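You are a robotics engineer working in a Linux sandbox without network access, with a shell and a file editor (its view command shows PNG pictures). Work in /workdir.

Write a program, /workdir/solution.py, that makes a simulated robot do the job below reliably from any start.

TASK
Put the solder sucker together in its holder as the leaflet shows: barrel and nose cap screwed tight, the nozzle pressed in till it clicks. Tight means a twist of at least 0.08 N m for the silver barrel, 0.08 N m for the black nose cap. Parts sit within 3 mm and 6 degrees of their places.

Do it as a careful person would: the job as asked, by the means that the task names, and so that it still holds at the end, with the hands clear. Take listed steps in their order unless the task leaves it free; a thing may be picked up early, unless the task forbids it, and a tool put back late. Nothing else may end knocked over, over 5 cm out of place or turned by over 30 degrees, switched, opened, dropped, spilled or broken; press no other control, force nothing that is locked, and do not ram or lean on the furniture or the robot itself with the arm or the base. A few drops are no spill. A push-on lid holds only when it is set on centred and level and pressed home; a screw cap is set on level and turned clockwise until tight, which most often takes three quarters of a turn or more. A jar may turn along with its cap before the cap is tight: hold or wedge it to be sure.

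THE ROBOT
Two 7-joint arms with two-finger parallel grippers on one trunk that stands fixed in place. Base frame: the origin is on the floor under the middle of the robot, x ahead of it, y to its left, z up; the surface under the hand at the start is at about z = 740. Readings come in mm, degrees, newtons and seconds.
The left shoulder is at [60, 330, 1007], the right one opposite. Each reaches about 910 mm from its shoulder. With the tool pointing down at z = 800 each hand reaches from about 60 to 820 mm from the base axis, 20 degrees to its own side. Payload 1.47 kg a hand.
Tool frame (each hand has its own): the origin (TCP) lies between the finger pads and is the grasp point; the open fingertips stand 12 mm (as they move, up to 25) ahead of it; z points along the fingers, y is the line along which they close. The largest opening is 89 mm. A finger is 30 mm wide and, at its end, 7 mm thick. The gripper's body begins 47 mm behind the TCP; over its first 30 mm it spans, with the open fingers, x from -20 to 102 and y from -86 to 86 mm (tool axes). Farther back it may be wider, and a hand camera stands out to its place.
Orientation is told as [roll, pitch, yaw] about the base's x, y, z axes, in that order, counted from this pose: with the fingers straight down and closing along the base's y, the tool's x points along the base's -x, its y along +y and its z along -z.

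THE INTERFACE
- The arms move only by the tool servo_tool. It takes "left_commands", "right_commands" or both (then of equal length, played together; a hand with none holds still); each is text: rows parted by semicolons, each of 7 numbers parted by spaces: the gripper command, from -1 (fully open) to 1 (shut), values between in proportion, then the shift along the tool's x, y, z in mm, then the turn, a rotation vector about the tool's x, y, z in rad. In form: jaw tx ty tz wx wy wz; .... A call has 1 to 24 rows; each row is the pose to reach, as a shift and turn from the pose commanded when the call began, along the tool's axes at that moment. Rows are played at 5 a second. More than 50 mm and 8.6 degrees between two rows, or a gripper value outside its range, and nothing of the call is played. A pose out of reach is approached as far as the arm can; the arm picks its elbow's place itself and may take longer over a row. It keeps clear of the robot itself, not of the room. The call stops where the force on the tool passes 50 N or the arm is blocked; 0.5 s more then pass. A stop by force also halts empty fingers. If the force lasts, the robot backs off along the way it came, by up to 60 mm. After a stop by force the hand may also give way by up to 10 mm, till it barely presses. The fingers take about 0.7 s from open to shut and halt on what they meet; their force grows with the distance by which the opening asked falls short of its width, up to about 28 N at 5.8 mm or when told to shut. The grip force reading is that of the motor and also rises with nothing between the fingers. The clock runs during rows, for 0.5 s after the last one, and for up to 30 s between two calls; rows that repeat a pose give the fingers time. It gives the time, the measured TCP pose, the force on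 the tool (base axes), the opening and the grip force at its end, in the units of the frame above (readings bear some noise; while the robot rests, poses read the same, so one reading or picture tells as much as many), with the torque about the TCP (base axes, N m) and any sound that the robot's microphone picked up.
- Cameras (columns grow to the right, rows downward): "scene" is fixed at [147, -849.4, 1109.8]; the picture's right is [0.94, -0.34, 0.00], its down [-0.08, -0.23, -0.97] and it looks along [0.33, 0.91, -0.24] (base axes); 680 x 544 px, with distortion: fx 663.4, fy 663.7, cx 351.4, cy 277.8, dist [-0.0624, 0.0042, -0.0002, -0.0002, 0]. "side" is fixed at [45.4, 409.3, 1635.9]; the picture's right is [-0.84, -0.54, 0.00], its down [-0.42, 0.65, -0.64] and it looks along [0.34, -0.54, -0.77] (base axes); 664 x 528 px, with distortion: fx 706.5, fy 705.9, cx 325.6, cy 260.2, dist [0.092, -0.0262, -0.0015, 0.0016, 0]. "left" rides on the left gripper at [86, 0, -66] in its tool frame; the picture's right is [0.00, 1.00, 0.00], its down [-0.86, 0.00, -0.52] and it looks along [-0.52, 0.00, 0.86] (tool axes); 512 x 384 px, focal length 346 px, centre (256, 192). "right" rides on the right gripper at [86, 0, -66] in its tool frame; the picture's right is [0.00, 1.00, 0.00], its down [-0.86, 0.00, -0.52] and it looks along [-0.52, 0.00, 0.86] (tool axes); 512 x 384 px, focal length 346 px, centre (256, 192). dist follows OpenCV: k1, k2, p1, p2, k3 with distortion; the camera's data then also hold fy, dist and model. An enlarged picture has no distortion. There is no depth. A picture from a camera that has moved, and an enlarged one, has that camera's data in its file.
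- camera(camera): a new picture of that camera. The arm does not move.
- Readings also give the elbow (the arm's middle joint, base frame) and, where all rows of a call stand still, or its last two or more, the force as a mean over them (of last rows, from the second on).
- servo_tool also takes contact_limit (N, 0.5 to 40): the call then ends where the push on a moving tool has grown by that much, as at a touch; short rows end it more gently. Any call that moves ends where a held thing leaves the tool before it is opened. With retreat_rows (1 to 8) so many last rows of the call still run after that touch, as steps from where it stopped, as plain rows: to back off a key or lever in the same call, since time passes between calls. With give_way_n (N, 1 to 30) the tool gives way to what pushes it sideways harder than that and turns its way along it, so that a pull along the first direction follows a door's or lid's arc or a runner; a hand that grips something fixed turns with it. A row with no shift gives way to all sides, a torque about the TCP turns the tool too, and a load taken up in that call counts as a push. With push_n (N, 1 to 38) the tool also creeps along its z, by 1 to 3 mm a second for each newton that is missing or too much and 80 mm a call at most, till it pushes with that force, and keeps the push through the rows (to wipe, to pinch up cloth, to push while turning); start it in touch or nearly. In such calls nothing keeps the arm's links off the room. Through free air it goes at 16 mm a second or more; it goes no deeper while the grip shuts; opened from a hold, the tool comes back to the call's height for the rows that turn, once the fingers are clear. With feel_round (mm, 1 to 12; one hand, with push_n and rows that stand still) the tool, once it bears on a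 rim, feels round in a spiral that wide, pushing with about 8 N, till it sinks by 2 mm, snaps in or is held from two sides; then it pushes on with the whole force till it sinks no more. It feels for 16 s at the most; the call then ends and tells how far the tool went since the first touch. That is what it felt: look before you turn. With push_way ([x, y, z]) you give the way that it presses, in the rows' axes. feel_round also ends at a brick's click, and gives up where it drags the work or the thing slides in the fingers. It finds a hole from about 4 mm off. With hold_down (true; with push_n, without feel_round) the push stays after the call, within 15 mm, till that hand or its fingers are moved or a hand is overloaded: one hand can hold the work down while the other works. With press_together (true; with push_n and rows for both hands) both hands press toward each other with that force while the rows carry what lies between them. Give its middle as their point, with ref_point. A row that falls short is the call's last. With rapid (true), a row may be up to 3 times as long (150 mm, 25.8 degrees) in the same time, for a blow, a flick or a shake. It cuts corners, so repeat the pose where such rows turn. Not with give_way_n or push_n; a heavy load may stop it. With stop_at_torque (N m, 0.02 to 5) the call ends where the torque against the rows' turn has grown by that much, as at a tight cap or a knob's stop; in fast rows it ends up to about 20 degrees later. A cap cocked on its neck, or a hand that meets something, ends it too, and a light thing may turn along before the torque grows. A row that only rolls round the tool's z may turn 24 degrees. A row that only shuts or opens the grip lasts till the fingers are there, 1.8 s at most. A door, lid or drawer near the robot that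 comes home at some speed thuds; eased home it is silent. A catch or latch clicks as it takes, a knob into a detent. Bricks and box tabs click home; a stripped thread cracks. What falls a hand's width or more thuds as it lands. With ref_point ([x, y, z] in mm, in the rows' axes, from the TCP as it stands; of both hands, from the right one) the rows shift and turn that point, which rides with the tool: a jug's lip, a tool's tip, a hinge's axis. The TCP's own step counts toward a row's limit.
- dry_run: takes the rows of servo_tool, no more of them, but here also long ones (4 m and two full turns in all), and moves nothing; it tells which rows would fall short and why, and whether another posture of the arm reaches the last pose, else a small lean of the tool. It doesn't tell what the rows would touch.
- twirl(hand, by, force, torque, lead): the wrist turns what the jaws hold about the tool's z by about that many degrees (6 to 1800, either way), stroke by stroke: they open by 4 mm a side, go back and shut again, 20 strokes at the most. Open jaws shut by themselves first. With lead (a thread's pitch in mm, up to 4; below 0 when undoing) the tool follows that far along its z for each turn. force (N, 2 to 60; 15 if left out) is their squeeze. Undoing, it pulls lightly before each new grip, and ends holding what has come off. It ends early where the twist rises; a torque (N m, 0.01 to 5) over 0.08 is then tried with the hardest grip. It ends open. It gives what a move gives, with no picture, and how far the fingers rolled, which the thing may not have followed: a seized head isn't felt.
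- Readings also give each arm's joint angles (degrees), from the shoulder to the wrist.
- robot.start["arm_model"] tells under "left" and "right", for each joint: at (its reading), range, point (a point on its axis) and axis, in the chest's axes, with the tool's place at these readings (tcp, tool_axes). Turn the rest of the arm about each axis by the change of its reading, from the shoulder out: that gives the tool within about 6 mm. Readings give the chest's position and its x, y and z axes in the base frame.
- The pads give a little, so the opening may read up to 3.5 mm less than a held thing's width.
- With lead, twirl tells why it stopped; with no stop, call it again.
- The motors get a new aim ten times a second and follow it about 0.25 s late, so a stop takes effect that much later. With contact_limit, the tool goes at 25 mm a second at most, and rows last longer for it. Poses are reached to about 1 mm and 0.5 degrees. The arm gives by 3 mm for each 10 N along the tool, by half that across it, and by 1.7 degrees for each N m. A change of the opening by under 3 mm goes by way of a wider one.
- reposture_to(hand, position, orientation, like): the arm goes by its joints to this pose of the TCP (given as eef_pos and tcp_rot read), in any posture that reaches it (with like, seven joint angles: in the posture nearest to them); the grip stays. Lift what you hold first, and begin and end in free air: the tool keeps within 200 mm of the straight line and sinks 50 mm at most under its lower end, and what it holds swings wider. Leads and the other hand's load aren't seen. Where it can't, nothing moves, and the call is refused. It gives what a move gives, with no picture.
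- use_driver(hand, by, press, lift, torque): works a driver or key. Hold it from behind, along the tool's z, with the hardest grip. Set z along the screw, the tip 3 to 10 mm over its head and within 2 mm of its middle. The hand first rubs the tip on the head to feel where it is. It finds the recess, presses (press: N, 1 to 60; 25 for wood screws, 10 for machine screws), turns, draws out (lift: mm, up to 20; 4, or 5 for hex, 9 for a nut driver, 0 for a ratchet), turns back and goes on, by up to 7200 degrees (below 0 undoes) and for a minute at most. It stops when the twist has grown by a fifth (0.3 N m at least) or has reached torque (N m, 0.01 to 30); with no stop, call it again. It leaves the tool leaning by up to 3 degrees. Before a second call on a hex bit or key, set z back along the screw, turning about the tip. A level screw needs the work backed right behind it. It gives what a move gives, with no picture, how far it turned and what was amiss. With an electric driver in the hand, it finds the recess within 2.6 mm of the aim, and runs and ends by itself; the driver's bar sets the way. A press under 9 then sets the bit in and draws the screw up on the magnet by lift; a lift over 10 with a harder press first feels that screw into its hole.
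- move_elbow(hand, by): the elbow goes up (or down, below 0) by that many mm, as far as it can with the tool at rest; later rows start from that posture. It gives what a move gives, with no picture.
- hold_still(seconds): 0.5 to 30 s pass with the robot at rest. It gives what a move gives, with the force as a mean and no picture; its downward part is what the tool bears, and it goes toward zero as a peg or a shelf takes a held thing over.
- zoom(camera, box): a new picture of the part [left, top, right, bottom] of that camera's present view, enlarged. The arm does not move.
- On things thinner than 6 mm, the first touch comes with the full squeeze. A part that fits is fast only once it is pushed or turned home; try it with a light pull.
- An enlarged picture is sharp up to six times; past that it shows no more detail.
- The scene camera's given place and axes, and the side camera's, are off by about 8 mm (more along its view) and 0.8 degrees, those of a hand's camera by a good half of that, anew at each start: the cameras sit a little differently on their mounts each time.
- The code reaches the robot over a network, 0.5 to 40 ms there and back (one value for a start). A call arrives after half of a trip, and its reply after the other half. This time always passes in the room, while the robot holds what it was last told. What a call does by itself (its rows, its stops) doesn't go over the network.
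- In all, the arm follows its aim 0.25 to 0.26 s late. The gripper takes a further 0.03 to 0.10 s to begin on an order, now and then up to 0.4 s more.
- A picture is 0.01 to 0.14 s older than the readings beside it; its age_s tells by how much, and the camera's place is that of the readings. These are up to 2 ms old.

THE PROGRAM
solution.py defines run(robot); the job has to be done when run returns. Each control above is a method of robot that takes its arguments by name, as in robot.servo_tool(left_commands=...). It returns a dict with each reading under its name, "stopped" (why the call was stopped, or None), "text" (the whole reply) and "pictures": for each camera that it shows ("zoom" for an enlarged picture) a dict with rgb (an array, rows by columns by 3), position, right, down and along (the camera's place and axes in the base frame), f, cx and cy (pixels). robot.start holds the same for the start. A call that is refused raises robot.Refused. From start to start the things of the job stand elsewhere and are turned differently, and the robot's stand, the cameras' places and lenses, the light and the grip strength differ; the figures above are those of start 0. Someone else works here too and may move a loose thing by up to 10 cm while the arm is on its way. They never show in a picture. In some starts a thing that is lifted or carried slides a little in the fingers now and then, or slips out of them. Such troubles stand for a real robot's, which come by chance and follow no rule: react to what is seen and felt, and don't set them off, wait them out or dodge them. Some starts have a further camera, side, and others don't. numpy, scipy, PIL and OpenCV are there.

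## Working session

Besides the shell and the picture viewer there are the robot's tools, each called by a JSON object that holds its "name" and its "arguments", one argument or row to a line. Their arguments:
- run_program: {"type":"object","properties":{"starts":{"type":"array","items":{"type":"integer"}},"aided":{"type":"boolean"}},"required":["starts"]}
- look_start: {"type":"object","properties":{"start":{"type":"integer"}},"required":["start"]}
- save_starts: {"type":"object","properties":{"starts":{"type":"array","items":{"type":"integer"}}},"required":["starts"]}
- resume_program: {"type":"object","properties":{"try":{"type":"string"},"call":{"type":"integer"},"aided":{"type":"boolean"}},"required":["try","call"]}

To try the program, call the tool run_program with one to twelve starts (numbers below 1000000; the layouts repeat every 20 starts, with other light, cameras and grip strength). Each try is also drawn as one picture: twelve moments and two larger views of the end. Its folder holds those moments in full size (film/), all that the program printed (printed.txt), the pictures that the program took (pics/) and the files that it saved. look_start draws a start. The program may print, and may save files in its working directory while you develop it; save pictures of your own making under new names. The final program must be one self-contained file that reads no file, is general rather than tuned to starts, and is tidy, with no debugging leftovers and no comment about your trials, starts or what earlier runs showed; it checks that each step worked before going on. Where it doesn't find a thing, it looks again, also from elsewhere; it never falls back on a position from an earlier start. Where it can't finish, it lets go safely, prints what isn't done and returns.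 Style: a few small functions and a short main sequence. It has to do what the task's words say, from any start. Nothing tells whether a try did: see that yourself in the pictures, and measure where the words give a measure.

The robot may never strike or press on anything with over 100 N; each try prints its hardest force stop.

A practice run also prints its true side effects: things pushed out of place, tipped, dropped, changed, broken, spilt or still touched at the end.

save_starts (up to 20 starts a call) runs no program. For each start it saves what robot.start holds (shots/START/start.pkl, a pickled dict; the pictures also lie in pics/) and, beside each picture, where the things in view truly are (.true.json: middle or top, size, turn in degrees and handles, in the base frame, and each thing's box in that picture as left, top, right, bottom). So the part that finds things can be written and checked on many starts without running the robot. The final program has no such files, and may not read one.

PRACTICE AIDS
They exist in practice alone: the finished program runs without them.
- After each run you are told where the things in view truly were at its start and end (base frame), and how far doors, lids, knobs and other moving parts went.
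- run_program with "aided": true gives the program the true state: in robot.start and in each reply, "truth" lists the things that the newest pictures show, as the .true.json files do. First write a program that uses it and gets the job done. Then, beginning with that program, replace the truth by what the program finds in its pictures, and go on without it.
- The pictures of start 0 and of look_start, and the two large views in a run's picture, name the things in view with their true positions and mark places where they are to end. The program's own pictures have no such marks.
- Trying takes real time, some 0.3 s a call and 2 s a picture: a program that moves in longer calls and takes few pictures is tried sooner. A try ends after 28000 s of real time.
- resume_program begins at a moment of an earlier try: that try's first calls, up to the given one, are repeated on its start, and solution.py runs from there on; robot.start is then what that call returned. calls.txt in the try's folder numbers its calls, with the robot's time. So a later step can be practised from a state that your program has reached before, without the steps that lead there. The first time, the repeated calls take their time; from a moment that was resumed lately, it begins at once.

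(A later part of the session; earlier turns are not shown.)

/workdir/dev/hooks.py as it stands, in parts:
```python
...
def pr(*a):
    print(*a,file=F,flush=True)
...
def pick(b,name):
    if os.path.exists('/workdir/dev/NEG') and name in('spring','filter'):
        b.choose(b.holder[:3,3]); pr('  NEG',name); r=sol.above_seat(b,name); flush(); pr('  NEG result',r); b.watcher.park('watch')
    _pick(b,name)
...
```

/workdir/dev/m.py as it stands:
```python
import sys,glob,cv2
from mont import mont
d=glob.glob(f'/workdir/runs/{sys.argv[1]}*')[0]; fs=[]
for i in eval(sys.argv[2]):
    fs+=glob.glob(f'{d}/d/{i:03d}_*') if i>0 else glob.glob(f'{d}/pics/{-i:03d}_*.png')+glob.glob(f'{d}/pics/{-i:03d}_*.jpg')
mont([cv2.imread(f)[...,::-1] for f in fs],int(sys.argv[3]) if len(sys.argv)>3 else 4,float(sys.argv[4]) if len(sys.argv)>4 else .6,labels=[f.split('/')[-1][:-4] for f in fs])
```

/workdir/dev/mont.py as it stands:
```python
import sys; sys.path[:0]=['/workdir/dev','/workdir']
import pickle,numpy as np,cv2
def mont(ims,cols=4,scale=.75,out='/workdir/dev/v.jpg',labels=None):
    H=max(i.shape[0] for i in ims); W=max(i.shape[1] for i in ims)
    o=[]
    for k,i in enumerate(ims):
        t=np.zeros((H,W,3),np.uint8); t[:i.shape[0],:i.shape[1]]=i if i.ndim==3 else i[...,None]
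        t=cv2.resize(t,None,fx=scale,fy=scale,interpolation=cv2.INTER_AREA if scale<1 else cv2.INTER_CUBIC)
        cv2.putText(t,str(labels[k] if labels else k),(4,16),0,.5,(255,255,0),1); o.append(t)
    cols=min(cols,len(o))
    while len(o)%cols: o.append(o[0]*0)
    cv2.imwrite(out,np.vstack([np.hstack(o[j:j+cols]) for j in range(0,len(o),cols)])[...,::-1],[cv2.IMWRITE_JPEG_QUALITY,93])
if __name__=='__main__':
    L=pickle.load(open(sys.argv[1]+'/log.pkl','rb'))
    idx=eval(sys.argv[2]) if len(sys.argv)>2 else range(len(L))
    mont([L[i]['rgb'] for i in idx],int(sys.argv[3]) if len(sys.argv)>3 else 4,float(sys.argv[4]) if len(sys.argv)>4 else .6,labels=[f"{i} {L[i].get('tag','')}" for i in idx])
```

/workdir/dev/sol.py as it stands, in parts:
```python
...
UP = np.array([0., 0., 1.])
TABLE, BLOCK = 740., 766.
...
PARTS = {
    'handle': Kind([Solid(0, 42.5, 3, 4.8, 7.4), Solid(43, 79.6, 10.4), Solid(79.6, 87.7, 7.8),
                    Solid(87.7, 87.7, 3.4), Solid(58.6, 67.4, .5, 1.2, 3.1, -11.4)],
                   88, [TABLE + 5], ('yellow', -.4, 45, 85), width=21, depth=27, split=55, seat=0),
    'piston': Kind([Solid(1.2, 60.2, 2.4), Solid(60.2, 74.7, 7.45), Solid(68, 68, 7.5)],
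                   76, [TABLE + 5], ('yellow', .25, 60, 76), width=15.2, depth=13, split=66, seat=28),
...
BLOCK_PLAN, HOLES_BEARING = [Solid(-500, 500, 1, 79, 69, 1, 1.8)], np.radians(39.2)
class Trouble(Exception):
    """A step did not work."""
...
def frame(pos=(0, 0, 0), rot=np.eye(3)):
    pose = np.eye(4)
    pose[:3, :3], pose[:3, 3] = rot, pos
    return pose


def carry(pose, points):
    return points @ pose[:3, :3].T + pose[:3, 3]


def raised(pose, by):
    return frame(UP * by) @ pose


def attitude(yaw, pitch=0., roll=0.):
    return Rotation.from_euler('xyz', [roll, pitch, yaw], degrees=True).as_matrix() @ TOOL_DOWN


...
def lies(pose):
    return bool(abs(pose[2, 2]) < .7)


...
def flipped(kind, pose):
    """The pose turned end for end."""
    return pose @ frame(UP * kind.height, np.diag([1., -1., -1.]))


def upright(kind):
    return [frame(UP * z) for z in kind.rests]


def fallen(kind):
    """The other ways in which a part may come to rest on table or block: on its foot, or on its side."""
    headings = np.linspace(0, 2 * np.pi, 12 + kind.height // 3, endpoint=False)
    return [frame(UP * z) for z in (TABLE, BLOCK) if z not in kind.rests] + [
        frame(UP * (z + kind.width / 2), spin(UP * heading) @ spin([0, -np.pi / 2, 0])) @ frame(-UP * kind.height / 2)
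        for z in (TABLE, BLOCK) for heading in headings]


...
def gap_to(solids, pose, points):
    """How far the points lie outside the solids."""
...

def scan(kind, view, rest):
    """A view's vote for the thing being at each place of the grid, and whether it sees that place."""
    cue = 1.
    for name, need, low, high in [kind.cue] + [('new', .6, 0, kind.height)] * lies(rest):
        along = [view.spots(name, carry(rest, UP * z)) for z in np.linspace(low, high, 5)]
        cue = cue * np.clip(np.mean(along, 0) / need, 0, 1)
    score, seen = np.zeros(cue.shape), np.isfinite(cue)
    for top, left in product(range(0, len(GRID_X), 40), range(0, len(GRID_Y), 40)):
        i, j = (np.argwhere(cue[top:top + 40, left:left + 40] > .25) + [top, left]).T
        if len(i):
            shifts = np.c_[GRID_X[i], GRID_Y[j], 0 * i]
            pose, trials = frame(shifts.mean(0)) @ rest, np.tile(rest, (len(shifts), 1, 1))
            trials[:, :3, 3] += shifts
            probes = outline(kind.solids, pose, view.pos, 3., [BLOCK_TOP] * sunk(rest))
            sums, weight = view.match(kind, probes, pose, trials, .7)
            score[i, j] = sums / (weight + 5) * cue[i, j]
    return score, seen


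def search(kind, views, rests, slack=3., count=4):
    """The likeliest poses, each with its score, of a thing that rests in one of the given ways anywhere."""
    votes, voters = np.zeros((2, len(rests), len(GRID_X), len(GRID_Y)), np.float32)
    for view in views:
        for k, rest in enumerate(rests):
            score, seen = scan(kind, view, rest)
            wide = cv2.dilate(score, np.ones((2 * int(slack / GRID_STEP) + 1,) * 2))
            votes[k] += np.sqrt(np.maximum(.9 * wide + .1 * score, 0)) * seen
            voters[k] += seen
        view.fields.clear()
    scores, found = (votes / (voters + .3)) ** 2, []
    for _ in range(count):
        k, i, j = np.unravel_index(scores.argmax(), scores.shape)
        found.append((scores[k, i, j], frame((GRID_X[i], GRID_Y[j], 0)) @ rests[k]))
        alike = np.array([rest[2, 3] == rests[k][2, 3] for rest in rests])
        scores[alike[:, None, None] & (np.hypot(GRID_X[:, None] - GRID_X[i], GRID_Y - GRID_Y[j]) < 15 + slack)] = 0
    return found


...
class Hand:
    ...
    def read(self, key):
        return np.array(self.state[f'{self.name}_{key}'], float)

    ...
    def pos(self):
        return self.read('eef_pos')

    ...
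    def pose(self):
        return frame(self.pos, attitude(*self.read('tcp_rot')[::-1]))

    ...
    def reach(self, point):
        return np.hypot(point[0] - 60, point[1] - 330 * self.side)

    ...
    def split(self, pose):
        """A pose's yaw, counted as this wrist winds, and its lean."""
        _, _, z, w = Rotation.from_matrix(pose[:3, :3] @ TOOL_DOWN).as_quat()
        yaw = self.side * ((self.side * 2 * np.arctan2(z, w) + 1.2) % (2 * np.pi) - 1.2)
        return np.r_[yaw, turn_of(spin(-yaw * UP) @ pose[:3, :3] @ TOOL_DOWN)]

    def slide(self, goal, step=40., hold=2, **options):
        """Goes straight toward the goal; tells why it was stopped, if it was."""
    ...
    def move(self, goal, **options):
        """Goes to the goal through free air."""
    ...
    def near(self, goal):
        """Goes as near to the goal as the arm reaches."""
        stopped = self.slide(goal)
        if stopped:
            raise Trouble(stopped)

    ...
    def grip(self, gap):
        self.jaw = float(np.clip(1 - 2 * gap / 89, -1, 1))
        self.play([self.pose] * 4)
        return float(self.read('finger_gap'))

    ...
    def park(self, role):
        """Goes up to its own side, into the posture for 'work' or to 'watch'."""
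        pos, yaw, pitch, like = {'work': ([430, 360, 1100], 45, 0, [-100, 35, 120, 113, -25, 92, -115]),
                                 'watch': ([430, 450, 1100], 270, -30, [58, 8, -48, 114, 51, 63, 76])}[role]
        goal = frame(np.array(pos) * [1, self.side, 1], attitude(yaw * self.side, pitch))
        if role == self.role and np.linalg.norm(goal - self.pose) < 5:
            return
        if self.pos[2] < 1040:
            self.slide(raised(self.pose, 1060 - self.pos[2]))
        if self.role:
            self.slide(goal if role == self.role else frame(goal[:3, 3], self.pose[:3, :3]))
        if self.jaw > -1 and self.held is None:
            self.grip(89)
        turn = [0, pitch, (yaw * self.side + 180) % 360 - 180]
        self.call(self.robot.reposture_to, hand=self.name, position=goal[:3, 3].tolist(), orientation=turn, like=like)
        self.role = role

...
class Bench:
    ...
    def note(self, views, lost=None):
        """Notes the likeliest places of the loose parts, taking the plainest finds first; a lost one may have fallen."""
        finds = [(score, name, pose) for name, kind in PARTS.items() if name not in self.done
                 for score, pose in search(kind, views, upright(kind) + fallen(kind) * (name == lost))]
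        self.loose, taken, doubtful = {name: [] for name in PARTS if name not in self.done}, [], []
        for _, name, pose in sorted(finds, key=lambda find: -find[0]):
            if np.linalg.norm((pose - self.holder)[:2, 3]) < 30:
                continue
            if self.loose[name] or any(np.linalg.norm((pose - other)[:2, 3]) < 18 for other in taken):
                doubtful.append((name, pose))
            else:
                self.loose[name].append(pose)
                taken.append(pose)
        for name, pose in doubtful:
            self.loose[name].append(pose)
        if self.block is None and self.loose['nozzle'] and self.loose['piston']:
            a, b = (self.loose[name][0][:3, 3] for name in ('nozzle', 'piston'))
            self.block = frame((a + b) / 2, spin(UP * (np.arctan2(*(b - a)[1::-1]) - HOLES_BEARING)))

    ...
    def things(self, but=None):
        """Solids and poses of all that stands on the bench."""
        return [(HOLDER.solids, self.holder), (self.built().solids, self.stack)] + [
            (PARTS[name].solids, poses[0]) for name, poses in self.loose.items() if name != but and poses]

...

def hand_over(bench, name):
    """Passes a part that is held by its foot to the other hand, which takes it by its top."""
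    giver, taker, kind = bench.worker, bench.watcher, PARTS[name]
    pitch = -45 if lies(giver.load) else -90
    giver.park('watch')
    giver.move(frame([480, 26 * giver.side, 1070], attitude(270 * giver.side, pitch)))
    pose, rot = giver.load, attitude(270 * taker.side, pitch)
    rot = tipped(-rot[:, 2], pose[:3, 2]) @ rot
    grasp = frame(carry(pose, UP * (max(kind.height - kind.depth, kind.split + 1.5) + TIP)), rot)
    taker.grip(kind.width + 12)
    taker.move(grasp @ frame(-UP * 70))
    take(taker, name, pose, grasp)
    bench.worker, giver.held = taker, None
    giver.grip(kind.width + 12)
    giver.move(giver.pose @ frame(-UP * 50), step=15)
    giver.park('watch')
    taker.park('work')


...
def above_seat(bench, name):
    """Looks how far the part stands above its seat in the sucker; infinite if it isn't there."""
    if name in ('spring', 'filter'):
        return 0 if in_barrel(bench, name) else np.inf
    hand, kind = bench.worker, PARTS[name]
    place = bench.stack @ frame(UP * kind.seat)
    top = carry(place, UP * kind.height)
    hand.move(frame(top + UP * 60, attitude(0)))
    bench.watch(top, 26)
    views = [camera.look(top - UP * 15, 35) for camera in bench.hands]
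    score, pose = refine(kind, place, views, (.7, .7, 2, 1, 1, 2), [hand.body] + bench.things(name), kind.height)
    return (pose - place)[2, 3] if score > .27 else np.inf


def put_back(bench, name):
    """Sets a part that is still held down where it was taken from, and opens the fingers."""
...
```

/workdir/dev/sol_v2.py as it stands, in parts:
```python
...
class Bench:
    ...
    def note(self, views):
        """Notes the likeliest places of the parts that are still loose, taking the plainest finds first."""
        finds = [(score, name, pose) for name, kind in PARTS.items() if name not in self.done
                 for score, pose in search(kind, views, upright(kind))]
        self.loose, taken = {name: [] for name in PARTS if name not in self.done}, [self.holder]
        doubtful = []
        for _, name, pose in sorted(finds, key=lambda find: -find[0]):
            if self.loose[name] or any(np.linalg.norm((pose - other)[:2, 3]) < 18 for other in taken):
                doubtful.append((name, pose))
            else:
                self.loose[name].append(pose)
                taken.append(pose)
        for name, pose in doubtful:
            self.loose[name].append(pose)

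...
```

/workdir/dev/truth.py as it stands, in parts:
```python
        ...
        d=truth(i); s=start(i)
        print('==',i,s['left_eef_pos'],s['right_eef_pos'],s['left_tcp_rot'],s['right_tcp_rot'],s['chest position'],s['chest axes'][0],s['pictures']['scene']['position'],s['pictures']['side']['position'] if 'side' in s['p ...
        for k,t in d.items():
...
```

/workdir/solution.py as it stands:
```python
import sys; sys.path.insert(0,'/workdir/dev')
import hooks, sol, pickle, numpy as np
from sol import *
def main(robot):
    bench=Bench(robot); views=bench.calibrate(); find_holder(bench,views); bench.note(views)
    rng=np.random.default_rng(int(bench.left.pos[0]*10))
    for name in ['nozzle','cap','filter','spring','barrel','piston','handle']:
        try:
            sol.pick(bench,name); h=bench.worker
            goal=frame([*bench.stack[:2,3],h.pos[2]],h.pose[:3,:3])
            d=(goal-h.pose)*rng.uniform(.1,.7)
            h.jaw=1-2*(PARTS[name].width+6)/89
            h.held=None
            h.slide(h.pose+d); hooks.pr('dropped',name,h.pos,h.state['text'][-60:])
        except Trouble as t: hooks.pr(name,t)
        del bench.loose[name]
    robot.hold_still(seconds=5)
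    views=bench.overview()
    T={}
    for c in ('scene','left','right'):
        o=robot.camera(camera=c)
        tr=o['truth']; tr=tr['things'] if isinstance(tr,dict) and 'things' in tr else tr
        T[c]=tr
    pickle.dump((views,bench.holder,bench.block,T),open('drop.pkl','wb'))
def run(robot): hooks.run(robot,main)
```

```bash
cd /workdir && cat > dev/x_slip.py <<'E'
import sys,os; sys.path.insert(0,'/workdir/dev')
import hooks, sol, pickle, numpy as np
from sol import *
PLAN=eval(open('/workdir/dev/plan.txt').read())
def lay(bench,name,rng,how):
    h=bench.worker; kind=PARTS[name]
    if how=='flip':
        home=h.taken_from; h.held=flipped(kind,h.held)
        giver=h; giver.park('watch'); sol.lies,old=(lambda p:False),sol.lies
        sol.hand_over(bench,name); sol.lies=old
        h=bench.worker; h.taken_from=home; sol.put_back(bench,name); return
    if how=='drop':
        goal=frame([*bench.stack[:2,3],h.pos[2]],h.pose[:3,:3]); d=(goal-h.pose)*rng.uniform(.3,.7)
        h.slide(h.pose+d*.5,hold=0); h.jaw=1-2*(kind.width+6)/89; h.held=None; h.slide(h.pose+d*.5); return
    best=None
    for _ in range(400):
        p=np.array([rng.uniform(380,600),rng.uniform(-230,120),TABLE])
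        if h.reach(p)>600: continue
        room=min([np.linalg.norm((pl[:3,3]-p)[:2])-25 for _,pl in bench.things(name)]+[gap_to(BLOCK_PLAN,bench.block,p[None]).min()])
        if best is None or min(room,110)>best[0]: best=(min(room,110),p)
    yaw=h.side*rng.uniform(60,200); p=best[1]
    rot=attitude(yaw,62); z=kind.height*.5+62
    h.move(frame([*p[:2],1000],attitude(yaw))); h.move(frame([*p[:2],1000],rot))
    h.near(frame(p+UP*(z-10)-rot[:,2]*(26+kind.height*.3),rot)); h.grip(kind.width+14); h.held=None
    h.near(raised(h.pose,120)); h.near(frame(h.pos,attitude(yaw)))
def run(robot):
    start=int(os.getcwd().split('start')[-1]) if 'start' in os.getcwd() else None
    key=min(PLAN,key=lambda k:np.linalg.norm(np.subtract(__import__('truth').start(k%20)['left_eef_pos'],robot.start['left_eef_pos']))) if start not in PLAN else start
    todo=dict(PLAN[key]); rng=np.random.default_rng(key); ins=sol.insert
    def insert(bench,name):
        if name in todo:
            how=todo.pop(name); hooks.pr('  SABOTAGE',name,how); lay(bench,name,rng,how); raise Trouble('sabotage')
        ins(bench,name)
    sol.insert=insert
    hooks.run(robot)
E
cat > dev/plan.txt <<'E'
{0:dict(handle='lay',barrel='lay',filter='lay'),2:dict(piston='lay',spring='lay',cap='flip'),7:dict(cap='lay',nozzle='lay'),9:dict(filter='lay',nozzle='lay')}
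E
cp dev/x_slip.py solution.py; grep -n "def calibrate" -A3 dev/hooks.py dev/sol.py | head; python -c "
import sys; sys.path.insert(0,'dev'); import hooks"
```

```text
dev/sol.py:538:def calibrate(hand, tip):
dev/sol.py-539-    """Finds how the hand's camera really sits, from seven views of the nozzle's tip; gives the tip's place."""
dev/sol.py-540-    views, pixels, guess = [], [], np.r_[tip, hand.mount]
dev/sol.py-541-
--
dev/sol.py:612:    def calibrate(self):
dev/sol.py-613-        """Takes a first overview and calibrates both cameras on the nozzle."""
dev/sol.py-614-        waiting = list(self.hands)
dev/sol.py-615-        for shift in (0, -50, 50, 0):
```

{"name": "run_program", "arguments": {
  "starts": [0,2,7,9],
  "aided": true
}}

```text
start 0: the program ran to its end; ended at 1046 s after 634 calls; force stops 0; side effects: none; picture: runs/025_start0/film.png
truly, at the start (base frame, mm): blue sucker handle middle [377.0, 0.0, 789.0], turned -115.0 degrees; brass piston middle [416.0, 81.0, 783.0], turned -115.0 degrees; steel spring middle [564.0, 129.0, 760.0], turned -52.0 degrees; yellow filter middle [329.0, 5.0, 771.0], turned 112.0 degrees; silver barrel middle [546.0, 8.0, 777.0], turned -5.0 degrees; black nose cap middle [307.0, 70.0, 774.0], turned -177.0 degrees; white nozzle middle [274.0, 46.0, 774.0], turned -115.0 degrees; sucker parts block middle [347.0, 65.0, 753.0], turned -115.0 degrees; silver heat sink middle [445.0, -390.0, 750.0], turned -95.0 degrees; yellow taped transformer middle [325.0, -390.0, 754.0], turned -84.0 degrees; leaflet middle [759.0, -107.0, 873.0], turned -85.0 degrees; brown flat box left side middle [401.0, -476.0, 741.0], turned to 0.0 degrees (shut 90.0, open 0.0); brown flat box left back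 ear middle [493.0, -476.0, 741.0], turned to 0.0 degrees (shut 90.0, open 0.0); brown flat box left front ear middle [307.0, -476.0, 741.0], turned to -0.0 degrees (shut 90.0, open 0.0); brown flat box left lid wing middle [583.0, -486.0, 741.0], turned to 0.0 degrees (shut 90.0, open 0.0)
truly, at the end (base frame, mm): blue sucker handle middle [433.0, -100.0, 792.0], turned -90.0 degrees; brass piston middle [434.0, -101.0, 814.0], turned -115.0 degrees; steel spring middle [564.0, 129.0, 760.0], turned -52.0 degrees; yellow filter middle [329.0, 5.0, 771.0], turned 112.0 degrees; silver barrel middle [470.0, -88.0, 777.0], turned 32.0 degrees; black nose cap middle [307.0, 70.0, 774.0], turned -177.0 degrees; white nozzle middle [274.0, 46.0, 774.0], turned -115.0 degrees; silver heat sink middle [445.0, -390.0, 750.0], turned -95.0 degrees; yellow taped transformer middle [325.0, -390.0, 754.0], turned -84.0 degrees; brown flat box left side middle [401.0, -476.0, 741.0], turned to 0.0 degrees (shut 90.0, open 0.0); brown flat box left back ear middle [493.0, -476.0, 741.0], turned to 0.0 degrees (shut 90.0, open 0.0); brown flat box left front ear middle [307.0, -476.0, 741.0], turned to -0.0 degrees (shut 90.0, open 0.0); brown flat box left lid wing middle [583.0, -486.0, 741.0], turned to 0.0 degrees (shut 90.0, open 0.0); brown flat box middle [402.0, -590.0, 741.0], turned -90.0 degrees; brown flat box back wall middle [493.0, -590.0, 741.0], turned to -0.0 degrees (shut 90.0, open 0.0); brown flat box front wall middle [310.0, -590.0, 741.0], turned to -0.0 degrees (shut 90.0, open 0.0)
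truly, parts that move: brown flat box left side turns from 90 (shut) to 0 (open) degrees: 0 at the start, 0 to 0 on the way, 0 at the end; brown flat box left back ear turns from 90 (shut) to 0 (open) degrees: 0 at the start, 0 to 0 on the way, 0 at the end; brown flat box left front ear turns from 90 (shut) to 0 (open) degrees: -0 at the start, -0 to -0 on the way, -0 at the end; brown flat box left lid wing turns from 90 (shut) to 0 (open) degrees: 0 at the start, 0 to 0 on the way, 0 at the end; brown flat box back wall turns from 90 (shut) to 0 (open) degrees: -0 at the start, -0 to -0 on the way, -0 at the end; brown flat box front wall turns from 90 (shut) to 0 (open) degrees: -0 at the start, -0 to -0 on the way, -0 at the end; brown flat box lid turns from 90 (shut) to 0 (open) degrees: -0 at the start, -0 to -0 on the way, -0 at the end
A try at the handle failed: sabotage
A try at the barrel failed: sabotage
A try at the barrel failed: the barrel was not found
A try at the barrel failed: the barrel was not found
A try at the barrel failed: the barrel was not found
A try at the barrel failed: the barrel was not found
A try at the barrel failed: the barrel was not found
Not put in: barrel, spring, filter, cap, nozzle; the barrel could not be put in

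start 2: the program ran to its end; ended at 949 s after 532 calls; force stops 0; side effects: none; picture: runs/025_start2/film.png
truly, at the start (base frame, mm): blue sucker handle middle [544.0, 71.0, 789.0], turned -89.0 degrees; brass piston middle [543.0, 161.0, 783.0], turned -89.0 degrees; steel spring middle [284.0, -37.0, 760.0], turned -157.0 degrees; yellow filter middle [429.0, 162.0, 771.0], turned -89.0 degrees; silver barrel middle [554.0, -55.0, 777.0], turned -115.0 degrees; black nose cap middle [474.0, 97.0, 774.0], turned -3.0 degrees; white nozzle middle [431.0, 66.0, 774.0], turned -89.0 degrees; silver heat sink middle [495.0, -340.0, 750.0], turned -95.0 degrees; yellow taped transformer middle [375.0, -340.0, 754.0], turned -84.0 degrees; brown flat box left side middle [451.0, -426.0, 741.0], turned to 0.0 degrees (shut 90.0, open 0.0); brown flat box left back ear middle [543.0, -426.0, 741.0], turned to 0.0 degrees (shut 90.0, open 0.0); brown flat box left front ear middle [357.0, -426.0, 741.0], turned to -0.0 degrees (shut 90.0, open 0.0); sucker parts block middle [488.0, 116.0, 753.0], turned -89.0 degrees; brown flat box left lid wing middle [633.0, -436.0, 741.0], turned to 0.0 degrees (shut 90.0, open 0.0); brown flat box middle [452.0, -540.0, 741.0], turned -90.0 degrees; brown flat box back wall middle [543.0, -540.0, 741.0], turned to -0.0 degrees (shut 90.0, open 0.0)
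truly, at the end (base frame, mm): blue sucker handle middle [483.0, -50.0, 792.0], turned -91.0 degrees; brass piston middle [326.0, -126.0, 746.0], turned 63.0 degrees; steel spring middle [284.0, -37.0, 760.0], turned -157.0 degrees; yellow filter middle [429.0, 162.0, 771.0], turned -89.0 degrees; silver barrel middle [554.0, -55.0, 777.0], turned -115.0 degrees; black nose cap middle [474.0, 97.0, 774.0], turned -4.0 degrees; white nozzle middle [431.0, 66.0, 774.0], turned -89.0 degrees; yellow taped transformer middle [375.0, -340.0, 754.0], turned -84.0 degrees; silver heat sink middle [495.0, -340.0, 750.0], turned -95.0 degrees; brown flat box left side middle [451.0, -426.0, 741.0], turned to 0.0 degrees (shut 90.0, open 0.0); brown flat box left front ear middle [357.0, -426.0, 741.0], turned to -0.0 degrees (shut 90.0, open 0.0); brown flat box left back ear middle [543.0, -426.0, 741.0], turned to 0.0 degrees (shut 90.0, open 0.0); brown flat box middle [452.0, -540.0, 741.0], turned -90.0 degrees; brown flat box front wall middle [360.0, -540.0, 741.0], turned to -0.0 degrees (shut 90.0, open 0.0); brown flat box wall top middle [334.0, -540.0, 741.0], turned to -0.0 degrees (shut 90.0, open 0.0); brown flat box back wall middle [543.0, -540.0, 741.0], turned to -0.0 degrees (shut 90.0, open 0.0)
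truly, parts that move: brown flat box left side turns from 90 (shut) to 0 (open) degrees: 0 at the start, 0 to 0 on the way, 0 at the end; brown flat box left back ear turns from 90 (shut) to 0 (open) degrees: 0 at the start, 0 to 0 on the way, 0 at the end; brown flat box left front ear turns from 90 (shut) to 0 (open) degrees: -0 at the start, -0 to -0 on the way, -0 at the end; brown flat box left lid wing turns from 90 (shut) to 0 (open) degrees: 0 at the start, 0 to 0 on the way, 0 at the end; brown flat box back wall turns from 90 (shut) to 0 (open) degrees: -0 at the start, -0 to -0 on the way, -0 at the end; brown flat box front wall turns from 90 (shut) to 0 (open) degrees: -0 at the start, -0 to -0 on the way, -0 at the end; brown flat box wall top turns from 90 (shut) to 0 (open) degrees: -0 at the start, -0 to -0 on the way, -0 at the end; brown flat box inner wall turns from 90 (shut) to 0 (open) degrees: 0 at the start, 0 to 0 on the way, 0 at the end
A try at the piston failed: sabotage
A try at the piston failed: it found no way there; nothing moved
A try at the piston failed: it found no way there; nothing moved
A try at the piston failed: it found no way there; nothing moved
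A try at the piston failed: it found no way there; nothing moved
A try at the piston failed: the piston does not sit in its place
Not put in: piston, barrel, spring, filter, cap, nozzle; the piston could not be put in

start 7: the program ran to its end; ended at 1332 s after 795 calls; force stops 0; side effects: pu nose on the floor; picture: runs/025_start7/film.png
truly, at the start (base frame, mm): blue sucker handle middle [600.0, -71.0, 789.0], turned -94.0 degrees; brass piston middle [608.0, 19.0, 783.0], turned -94.0 degrees; steel spring middle [612.0, -187.0, 760.0], turned -61.0 degrees; yellow filter middle [503.0, 5.0, 771.0], turned 161.0 degrees; silver barrel middle [355.0, -174.0, 777.0], turned 27.0 degrees; black nose cap middle [546.0, 19.0, 774.0], turned 74.0 degrees; white nozzle middle [488.0, -65.0, 774.0], turned -94.0 degrees; yellow taped transformer middle [375.0, -490.0, 754.0], turned -84.0 degrees; sucker parts block middle [549.0, -21.0, 753.0], turned -94.0 degrees; silver heat sink middle [495.0, -490.0, 750.0], turned -95.0 degrees; brown flat box left front ear middle [357.0, -576.0, 741.0], turned to -0.0 degrees (shut 90.0, open 0.0)
truly, at the end (base frame, mm): blue sucker handle middle [484.0, -200.0, 792.0], turned -90.0 degrees; brass piston middle [485.0, -199.0, 814.0], turned -93.0 degrees; steel spring middle [485.0, -199.0, 872.0], turned -33.0 degrees; yellow filter middle [485.0, -199.0, 897.0], turned 146.0 degrees; silver barrel middle [485.0, -200.0, 866.0], turned 27.0 degrees; black nose cap middle [140.0, 293.0, 8.0], turned -124.0 degrees; white nozzle middle [488.0, -65.0, 774.0], turned -94.0 degrees; yellow taped transformer middle [375.0, -490.0, 754.0], turned -84.0 degrees; silver heat sink middle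 [495.0, -490.0, 750.0], turned -95.0 degrees; brown flat box left side middle [452.0, -576.0, 741.0], turned to 0.0 degrees (shut 90.0, open 0.0); brown flat box left front ear middle [357.0, -576.0, 741.0], turned to -0.0 degrees (shut 90.0, open 0.0); brown flat box left back ear middle [543.0, -576.0, 741.0], turned to 0.0 degrees (shut 90.0, open 0.0)
truly, parts that move: brown flat box left front ear turns from 90 (shut) to 0 (open) degrees: -0 at the start, -0 to -0 on the way, -0 at the end; brown flat box left side turns from 90 (shut) to 0 (open) degrees: 0 at the start, 0 to 0 on the way, 0 at the end; brown flat box left back ear turns from 90 (shut) to 0 (open) degrees: 0 at the start, 0 to 0 on the way, 0 at the end; brown flat box left lid wing turns from 90 (shut) to 0 (open) degrees: 0 at the start, 0 to 0 on the way, 0 at the end; brown flat box lid flap turns from 90 (shut) to 0 (open) degrees: 0 at the start, 0 to 0 on the way, 0 at the end
A try at the cap failed: sabotage
A try at the cap failed: the cap was not found
A try at the cap failed: the cap was not found
A try at the cap failed: the cap was not found
A try at the cap failed: the cap was not found
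A try at the cap failed: the cap was not found
Not put in: cap, nozzle; the cap could not be put in

start 9: the program ran to its end; ended at 751 s after 445 calls; force stops 0; side effects: pu cup is still touched; picture: runs/025_start9/film.png
truly, at the start (base frame, mm): blue sucker handle middle [418.0, 108.0, 789.0], turned -97.0 degrees; brass piston middle [429.0, 198.0, 783.0], turned -97.0 degrees; steel spring middle [496.0, -53.0, 760.0], turned -1.0 degrees; yellow filter middle [371.0, 191.0, 771.0], turned 166.0 degrees; silver barrel middle [501.0, 145.0, 777.0], turned 6.0 degrees; black nose cap middle [348.0, 123.0, 774.0], turned 110.0 degrees; white nozzle middle [306.0, 119.0, 774.0], turned -97.0 degrees; sucker parts block middle [369.0, 160.0, 753.0], turned -97.0 degrees; yellow taped transformer middle [325.0, -290.0, 754.0], turned -84.0 degrees; silver heat sink middle [445.0, -290.0, 750.0], turned -95.0 degrees; leaflet middle [709.0, 45.0, 873.0], turned -89.0 degrees
truly, at the end (base frame, mm): blue sucker handle middle [433.0, 0.0, 792.0], turned -90.0 degrees; brass piston middle [434.0, 1.0, 814.0], turned -97.0 degrees; steel spring middle [435.0, -1.0, 872.0], turned -3.0 degrees; yellow filter middle [428.0, 341.0, 1081.0], turned -78.0 degrees; silver barrel middle [435.0, 0.0, 866.0], turned 6.0 degrees; black nose cap middle [348.0, 123.0, 774.0], turned 110.0 degrees; white nozzle middle [306.0, 119.0, 774.0], turned -97.0 degrees; brown flat box middle [401.0, -490.0, 741.0], turned -90.0 degrees; brown flat box back wall middle [493.0, -490.0, 741.0], turned to -0.0 degrees (shut 90.0, open 0.0); brown flat box left side middle [401.0, -376.0, 741.0], turned to 0.0 degrees (shut 90.0, open 0.0); brown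 flat box left back ear middle [492.0, -376.0, 741.0], turned to 0.0 degrees (shut 90.0, open 0.0); brown flat box front wall middle [310.0, -490.0, 741.0], turned to -0.0 degrees (shut 90.0, open 0.0); silver heat sink middle [445.0, -290.0, 750.0], turned -95.0 degrees; brown flat box left front ear middle [307.0, -376.0, 741.0], turned to -0.0 degrees (shut 90.0, open 0.0); brown flat box wall top middle [284.0, -490.0, 741.0], turned to -0.0 degrees (shut 90.0, open 0.0); brown flat box lid middle [580.0, -490.0, 741.0], turned to -0.0 degrees (shut 90.0, open 0.0)
truly, parts that move: brown flat box left side turns from 90 (shut) to 0 (open) degrees: 0 at the start, 0 to 0 on the way, 0 at the end; brown flat box left back ear turns from 90 (shut) to 0 (open) degrees: 0 at the start, 0 to 0 on the way, 0 at the end; brown flat box left front ear turns from 90 (shut) to 0 (open) degrees: -0 at the start, -0 to -0 on the way, -0 at the end; brown flat box back wall turns from 90 (shut) to 0 (open) degrees: -0 at the start, -0 to -0 on the way, -0 at the end; brown flat box left lid wing turns from 90 (shut) to 0 (open) degrees: 0 at the start, 0 to 0 on the way, 0 at the end; brown flat box front wall turns from 90 (shut) to 0 (open) degrees: -0 at the start, -0 to -0 on the way, -0 at the end; brown flat box lid turns from 90 (shut) to 0 (open) degrees: -0 at the start, -0 to -0 on the way, -0 at the end; brown flat box wall top turns from 90 (shut) to 0 (open) degrees: -0 at the start, -0 to -0 on the way, -0 at the end
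A try at the filter failed: sabotage
A try at the filter failed: it found no way there; nothing moved
EXC TypeError("'NoneType' object is not subscriptable")
```

```bash
cd /workdir && for r in 0 2 9; do echo == $r; sed -n '/SABOT/,$p' runs/025_start$r/o.txt | grep -v "^\[" | grep -vE "search (spring|cap|nozzle)" | cut -c1-175 | head -$((r==0?26:12)); done; grep -n "reposture" runs/025_start9/c.txt | tail -2 | cut -c1-260; tail -4 runs/025_start9/c.txt | cut -c1-200; grep -c . runs/025_start9/calls.txt; tail -3 runs/025_start9/calls.txt | cut -c1-300
```

```text
== 0
  SABOTAGE handle lay
>> A try at the handle failed: sabotage
  search handle [(0.2, 563, -205, 750, -171), (0.16, 560, -200, 776, -171), (0.14, 433, -231, 750, 13), (0.12, 432, -225, 776, 13)]
  search piston [(0.14, 413, 81, 745), (0.08, 341, -9, 745), (0.07, 464, -210, 745), (0.07, 490, -219, 745)]
  search barrel [(0.29, 546, 8, 740), (0.17, 437, -130, 766), (0.16, 436, -105, 740), (0.15, 436, -104, 766)]
  search filter [(0.32, 329, 4, 766), (0.12, 328, 3, 740), (0.1, 412, 102, 766), (0.09, 468, -225, 740)]
  note handle 50 s
  loose {'handle': [563, -205, 750], 'piston': [413, 81, 745], 'barrel': [546, 8, 740], 'spring': [563, 129, 740], 'filter': [329, 4, 766], 'cap': [306, 69, 766], 'nozzle': [2
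  fit handle 0.05 foot [434.3  -99.69 750.77] axis [ 0.23 -0.92] yaw -2.4 | moved [-0.32  0.57  2.94] top [ 0.04 -0.83  2.93] pics [7, 8]
  fit handle 0.47 foot [ 561.68 -203.22  745.84] axis [-56.    -9.63] yaw 9.3 | moved [-4.66  1.74  1.05] top [6.61 0.26 0.31] pics [9, 10, 11]
  fit handle 0.42 foot [435.9  -99.8  796.36] axis [-1.67 -0.23] yaw -1.0 | moved [1.88 0.87 0.32] top [-0.76  0.34  0.28] pics [12, 13, 14]
  fit piston 0.47 foot [417.19  83.13 745.13] axis [-3.15 -1.68] yaw -0.0 | moved [4.19 2.13 0.13] top [ 0.01 -0.1  -0.01] pics [17, 18]
  fit piston 0.48 foot [ 436.15 -101.37  852.09] axis [-0.51  0.77] yaw 0.1 | moved [ 1.18 -0.59  0.02] top [0.55 0.43 0.01] pics [19, 20, 21]
  fit stack 0.39 foot [ 435.18 -100.31  748.19] axis [-0.43  0.21] yaw -0.1 | moved [ 0.56 -0.03  0.37] top [-0.1   0.28  0.36] pics [22, 23, 24]
  fit barrel 0.50 foot [546.18   7.69 739.21] axis [0. 0.] yaw 0.0 | moved [-0.32  0.19 -0.79] top [-0.32  0.19 -0.79] pics [27, 28]
  SABOTAGE barrel lay
>> A try at the barrel failed: sabotage
  search barrel [(0.24, 436, -102, 766), (0.21, 434, -104, 740), (0.18, 437, -130, 740), (0.18, 437, -130, 766)]
  search filter [(0.31, 329, 4, 766), (0.2, 431, -98, 766), (0.19, 431, -96, 740), (0.13, 328, 3, 740)]
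  note barrel 70 s
  loose {'barrel': [437, -130, 740], 'spring': [563, 129, 740], 'filter': [329, 4, 766], 'cap': [306, 69, 766], 'nozzle': [275, 45, 760]}
  fit barrel 0.05 foot [437.03 -98.73 829.88] axis [-1.96 -0.32] yaw -1.3 | moved [2.46 1.28 1.67] top [0.45 0.58 1.64] pics [29, 30]
  fit barrel 0.11 foot [ 433.24 -116.65  739.79] axis [0. 0.] yaw 0.0 | moved [-3.76 13.85 -0.21] top [-3.76 13.85 -0.21] pics [31, 32]
  fit barrel 0.04 foot [ 434.37 -131.78  766.15] axis [0. 0.] yaw 0.0 | moved [-2.63 -1.28  0.15] top [-2.63 -1.28  0.15] pics [33, 34]
>> A try at the barrel failed: the barrel was not found
  search barrel [(0.23, 436, -102, 766), (0.2, 434, -104, 740), (0.2, 437, -130, 740), (0.18, 437, -130, 766)]
== 2
  SABOTAGE piston lay
>> A try at the piston failed: sabotage
  search piston [(0.27, 431, 158, 745), (0.24, 431, 156, 766), (0.23, 431, 159, 740), (0.18, 361, -140, 748, 151)]
  search barrel [(0.25, 485, -50, 766), (0.24, 554, -54, 740), (0.23, 486, -50, 740), (0.18, 486, 112, 766)]
  search filter [(0.33, 430, 162, 766), (0.2, 430, 171, 740), (0.13, 300, -108, 740), (0.1, 470, -56, 766)]
  note piston 44 s
  loose {'piston': [361, -140, 748], 'barrel': [554, -54, 740], 'spring': [284, -36, 740], 'filter': [430, 162, 766], 'cap': [473, 98, 766], 'nozzle': [431, 66, 760]}
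  fit piston 0.11 foot [484.88 -49.37 775.65] axis [ 0.39 -0.67] yaw -2.2 | moved [ 0.31  0.8  -0.27] top [ 0.85 -0.08 -0.27] pics [14, 15]
  fit piston 0.48 foot [ 359.32 -142.17  742.71] axis [-50.45  26.66] yaw -28.5 | moved [-4.89 -2.52  0.14] top [ 2.05 -4.29 -0.19] pics [16, 17, 18]
>> A try at the piston failed: it found no way there; nothing moved
#235 t420.0 servo_tool right n7 {'contact_limit': 3} -> [315.7, -118.0, 767.0] [0.2, -5.0, 152.1] F[-0.3, 0.3, 0.7] T[0.01, 0.01, 0.03] gap 14.9 26.3 stopped in row 7 (right h
  search piston [(0.27, 431, 158, 745), (0.24, 431, 156, 766), (0.24, 431, 159, 740), (0.19, 359, -140, 748, 151)]
== 9
  SABOTAGE filter lay
>> A try at the filter failed: sabotage
  search filter [(0.33, 568, -110, 747, 84), (0.2, 570, -104, 740), (0.13, 340, -274, 766), (0.12, 334, -285, 740)]
  note filter 24 s
  loose {'filter': [568, -110, 747], 'cap': [348, 123, 766], 'nozzle': [306, 118, 760]}
  fit stack 0.38 foot [435.55  -1.23 748.97] axis [-0.12  0.28] yaw -0.4 | moved [ 0.   -0.96 -0.  ] top [ 0.   -0.96 -0.  ] pics [43]
0.6608623 -0.0031192908 
;   fit filter 0.42 foot [570.12 -98.68 747.22] axis [ -9.71 -56.45] yaw -97.9 | moved [-0.23 -0.46 -1.4 ] top [-0.49  0.2  -1.43] pics [44, 45, 46]
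>> A try at the filter failed: it found no way there; nothing moved
Traceback (most recent call last):
  File "/workdir/dev/hooks.py", line 77, in run
    try: (main or sol.run)(Spy(robot))
318:#426 t718.8 reposture_to right n1 {'position': [430.0, -450.0, 1100.0], 'orientation': [0, -30, 90]} -> [430.5, -450.2, 1100.3] [0.1, -30.1, 90.1] F[0.0, -0.8, 0.7] T[-0.01, 0.01, 0.01] gap 14.4 21.4  [22.1, -10.2, -50.8, 104.3, 18.7, 96.5, 62.5]
335:#443 t748.4 reposture_to right n1 {'position': [430.0, -450.0, 1100.0], 'orientation': [0, -30, 90]} -> [429.6, -449.7, 1100.0] [-0.1, -30.1, 90.0] F[1.0, -0.7, 0.0] T[0.01, 0.0, 0.03] gap 88.7 0.2  [20.5, -10.6, -49.2, 104.8, 18.7, 96.1, 62.6]
#441 t746.0 servo_tool right n12 {} -> [429.6, -447.4, 1099.0] [-0.1, -30.1, 90.0] F[1.0, -0.1, 0.6] T[0.03, 0.0, -0.02] gap 27.9 0.2  [20.6, -11.0, -48.8, 105.3, 18.6, 95.8, 62.9]
#442 t747.7 servo_tool right n4 {} -> [429.7, -447.3, 1098.9] [-0.1, -30.1, 90.0] F[-1.2, -0.3, -0.2] T[0.0, -0.01, 0.03] gap 88.7 0.1  [20.6, -10.9, -48.8, 105.3, 18.6, 95.8, 63.0]
#443 t748.4 reposture_to right n1 {'position': [430.0, -450.0, 1100.0], 'orientation': [0, -30, 90]} -> [429.6, -449.7, 1100.0] [-0.1, -30.1, 90.0] F[1.0, -0.7, 0.0] T[0.01, 0.0, 0.03] gap 88.7 0.2  [
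#444 t751.1 servo_tool left n11 {} -> [428.2, 359.2, 1098.6] [-0.5, -45.5, -89.5] F[-0.4, 0.6, -1.0] T[-0.01, 0.01, -0.02] gap 14.7 21.2  [25.1, -16.4, -48.0, 114.8, 30.1, 93.7, 67.7]
444
442 747.7 s servo_tool
443 748.4 s reposture_to
444 751.1 s servo_tool
```

```bash
cd /workdir && grep "fit piston" runs/025_start2/o.txt | cut -c1-160; grep -v "^\[" runs/025_start2/o.txt | tail -8 | cut -c1-250; cd dev; python m.py 025_start2 "[14,15,16,17,18]" 5 .5; ls ../runs/025_start2/d | tail -5
```

```text
  fit piston 0.41 foot [541.47 163.14 744.91] axis [ 0.94 -2.92] yaw 0.0 | moved [-0.53  2.64 -0.09] top [ 0.72 -1.23 -0.2 ] pics [12, 13]
  fit piston 0.11 foot [484.88 -49.37 775.65] axis [ 0.39 -0.67] yaw -2.2 | moved [ 0.31  0.8  -0.27] top [ 0.85 -0.08 -0.27] pics [14, 15]
  fit piston 0.48 foot [ 359.32 -142.17  742.71] axis [-50.45  26.66] yaw -28.5 | moved [-4.89 -2.52  0.14] top [ 2.05 -4.29 -0.19] pics [16, 17, 18]
  fit piston 0.12 foot [484.28 -50.97 775.46] axis [0.31 0.53] yaw 0.2 | moved [-0.27 -0.81 -0.46] top [ 0.14 -0.1  -0.47] pics [19, 20]
  fit piston 0.44 foot [ 359.42 -141.17  743.19] axis [-50.54  26.6 ] yaw -28.5 | moved [-4.41 -0.87 -0.77] top [ 1.65 -2.76 -1.03] pics [21, 22, 23]
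  fit piston 0.16 foot [485.63 -50.33 767.13] axis [-0.41  0.91] yaw -1.5 | moved [ 1.07 -0.14 -8.78] top [ 0.51  1.05 -8.8 ] pics [24, 25]
  fit piston 0.48 foot [ 360.25 -140.76  743.14] axis [-50.71  26.27] yaw -28.3 | moved [-4.46 -2.15 -0.71] top [ 1.7  -4.54 -1.  ] pics [26, 27, 28]
  fit piston 0.10 foot [485.51 -49.74 773.99] axis [-0.23 -0.26] yaw 0.0 | moved [ 0.95  0.44 -1.93] top [ 0.65  0.1  -1.93] pics [29, 30]
  fit piston 0.47 foot [ 360.58 -140.63  742.93] axis [-50.67  26.31] yaw -28.3 | moved [-4.67 -2.61  0.37] top [ 1.7  -4.92  0.07] pics [31, 32, 33]
  fit piston 0.32 foot [485.65 -47.94 761.55] axis [-0.73 -0.83] yaw 0.0 | moved [  1.06   2.25 -14.37] top [  0.11   1.13 -14.39] pics [34, 35]
  fit piston 0.11 foot [485.2  -49.91 775.57] axis [ 0.1  -0.07] yaw -1.5 | moved [ 0.64  0.27 -0.35] top [ 0.77  0.17 -0.35] pics [36, 37]
  search nozzle [(0.16, 431, 66, 760), (0.15, 284, -36, 760), (0.09, 498, -34, 760), (0.08, 479, 178, 760)]
  note piston 39 s
  loose {'piston': [359, -143, 748], 'barrel': [554, -54, 740], 'spring': [284, -36, 740], 'filter': [430, 162, 766], 'cap': [473, 98, 766], 'nozzle': [431, 66, 760]}
  fit piston 0.32 foot [485.65 -47.94 761.55] axis [-0.73 -0.83] yaw 0.0 | moved [  1.06   2.25 -14.37] top [  0.11   1.13 -14.39] pics [34, 35]
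  fit piston 0.11 foot [485.2  -49.91 775.57] axis [ 0.1  -0.07] yaw -1.5 | moved [ 0.64  0.27 -0.35] top [ 0.77  0.17 -0.35] pics [36, 37]
>> A try at the piston failed: the piston does not sit in its place
>> Not put in: piston, barrel, spring, filter, cap, nozzle; the piston could not be put in
real 825 calls 532 rss 374
033_piston.jpg
034_piston.jpg
035_piston.jpg
036_piston.jpg
037_piston.jpg
```

```bash
cd /workdir && python - <<'E'
s=open('dev/sol.py').read()
def rep(a,b,n=1):
    global s
    assert s.count(a)==n,(a,s.count(a))
    s=s.replace(a,b)
rep("""    return (pose - place)[2, 3] if score > .27 else np.inf
""","""    above = (pose - place)[2, 3]
    return above if score > .27 and above > -3 else np.inf
""")
rep("""        if self.pos[2] < 1040:
""","""        if self.role not in (None, role):
            self.park(self.role)
        if self.pos[2] < 1040:
""")
rep('''def scan(kind, view, rest):
    """A view's vote for the thing being at each place of the grid, and whether it sees that place."""
    cue = 1.
    for name, need, low, high in [kind.cue] + [('new', .6, 0, kind.height)] * lies(rest):
''','''def scan(kind, view, rest, new):
    """A view's vote for the thing being (newly) at each place of the grid, and whether it sees that place."""
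    cue = 1.
    for name, need, low, high in [kind.cue] + [('new', .6, 0, kind.height)] * new:
''')
rep("def search(kind, views, rests, slack=3., count=4):","def search(kind, views, rests, slack=3., count=4, new=False):")
rep("scan(kind, view, rest)\n","scan(kind, view, rest, new)\n")
rep("""                 for score, pose in search(kind, views, upright(kind) + fallen(kind) * (name == lost))]
""","""                 for score, pose in search(kind, views, upright(kind))]
        if lost:
            finds += [(score, lost, pose) for score, pose in search(PARTS[lost], views, fallen(PARTS[lost]), count=6, new=True)]
""")
rep("""The other ways in which a part may come to rest on table or block""","""The ways in which a part may come to rest on table or block""")
rep("for z in (TABLE, BLOCK) if z not in kind.rests] + [","for z in (TABLE, BLOCK)] + [")
rep("""        hand_over(bench, name)
        middle = carry(pose, UP * kind.height / 2)
        bench.worker.taken_from = frame([*middle[:2], BLOCK if middle[2] > BLOCK else TABLE])
""","""        hand_over(bench, name)
""")
rep("""    bench.worker, giver.held = taker, None
""","""    spot = carry(giver.taken_from, UP * kind.height / 2)
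    bench.worker, giver.held, taker.taken_from = taker, None, frame([*spot[:2], BLOCK if spot[2] > BLOCK else TABLE])
""")
open('dev/sol.py','w').write(s)
t=open('dev/x_slip.py').read()
t=t.replace("h.grip(kind.width+14); h.held=None","h.grip(kind.width+14); h.held=None; h.grip(kind.width+14)")
t=t.replace("rot=attitude(yaw,62); z=kind.height*.5+62","rot=attitude(yaw,62 if kind.height>20 else 50); z=kind.height*.5+62 if kind.height>20 else 38")
t=t.replace("    h.move(frame([*p[:2],1000],attitude(yaw)))","    if name in('cap','filter'): h.held=h.held\n    h.move(frame([*p[:2],1000],attitude(yaw)))")
open('dev/x_slip.py','w').write(t)
E
cat > dev/plan.txt <<'E'
{0:dict(barrel='lay',filter='drop',nozzle='lay'),2:dict(piston='lay',spring='lay',cap='flip'),7:dict(spring='drop',cap='lay',nozzle='drop'),9:dict(filter='lay',nozzle='lay')}
E
sed -i 's/62 if kind.height>20 else 50); z=kind.height\*.5+62 if kind.height>20 else 38/62 if kind.height>20 else 64); z=kind.height*.5+62 if kind.height>20 else 44/' dev/x_slip.py; cp dev/x_slip.py solution.py
```

```text
(no output)
```

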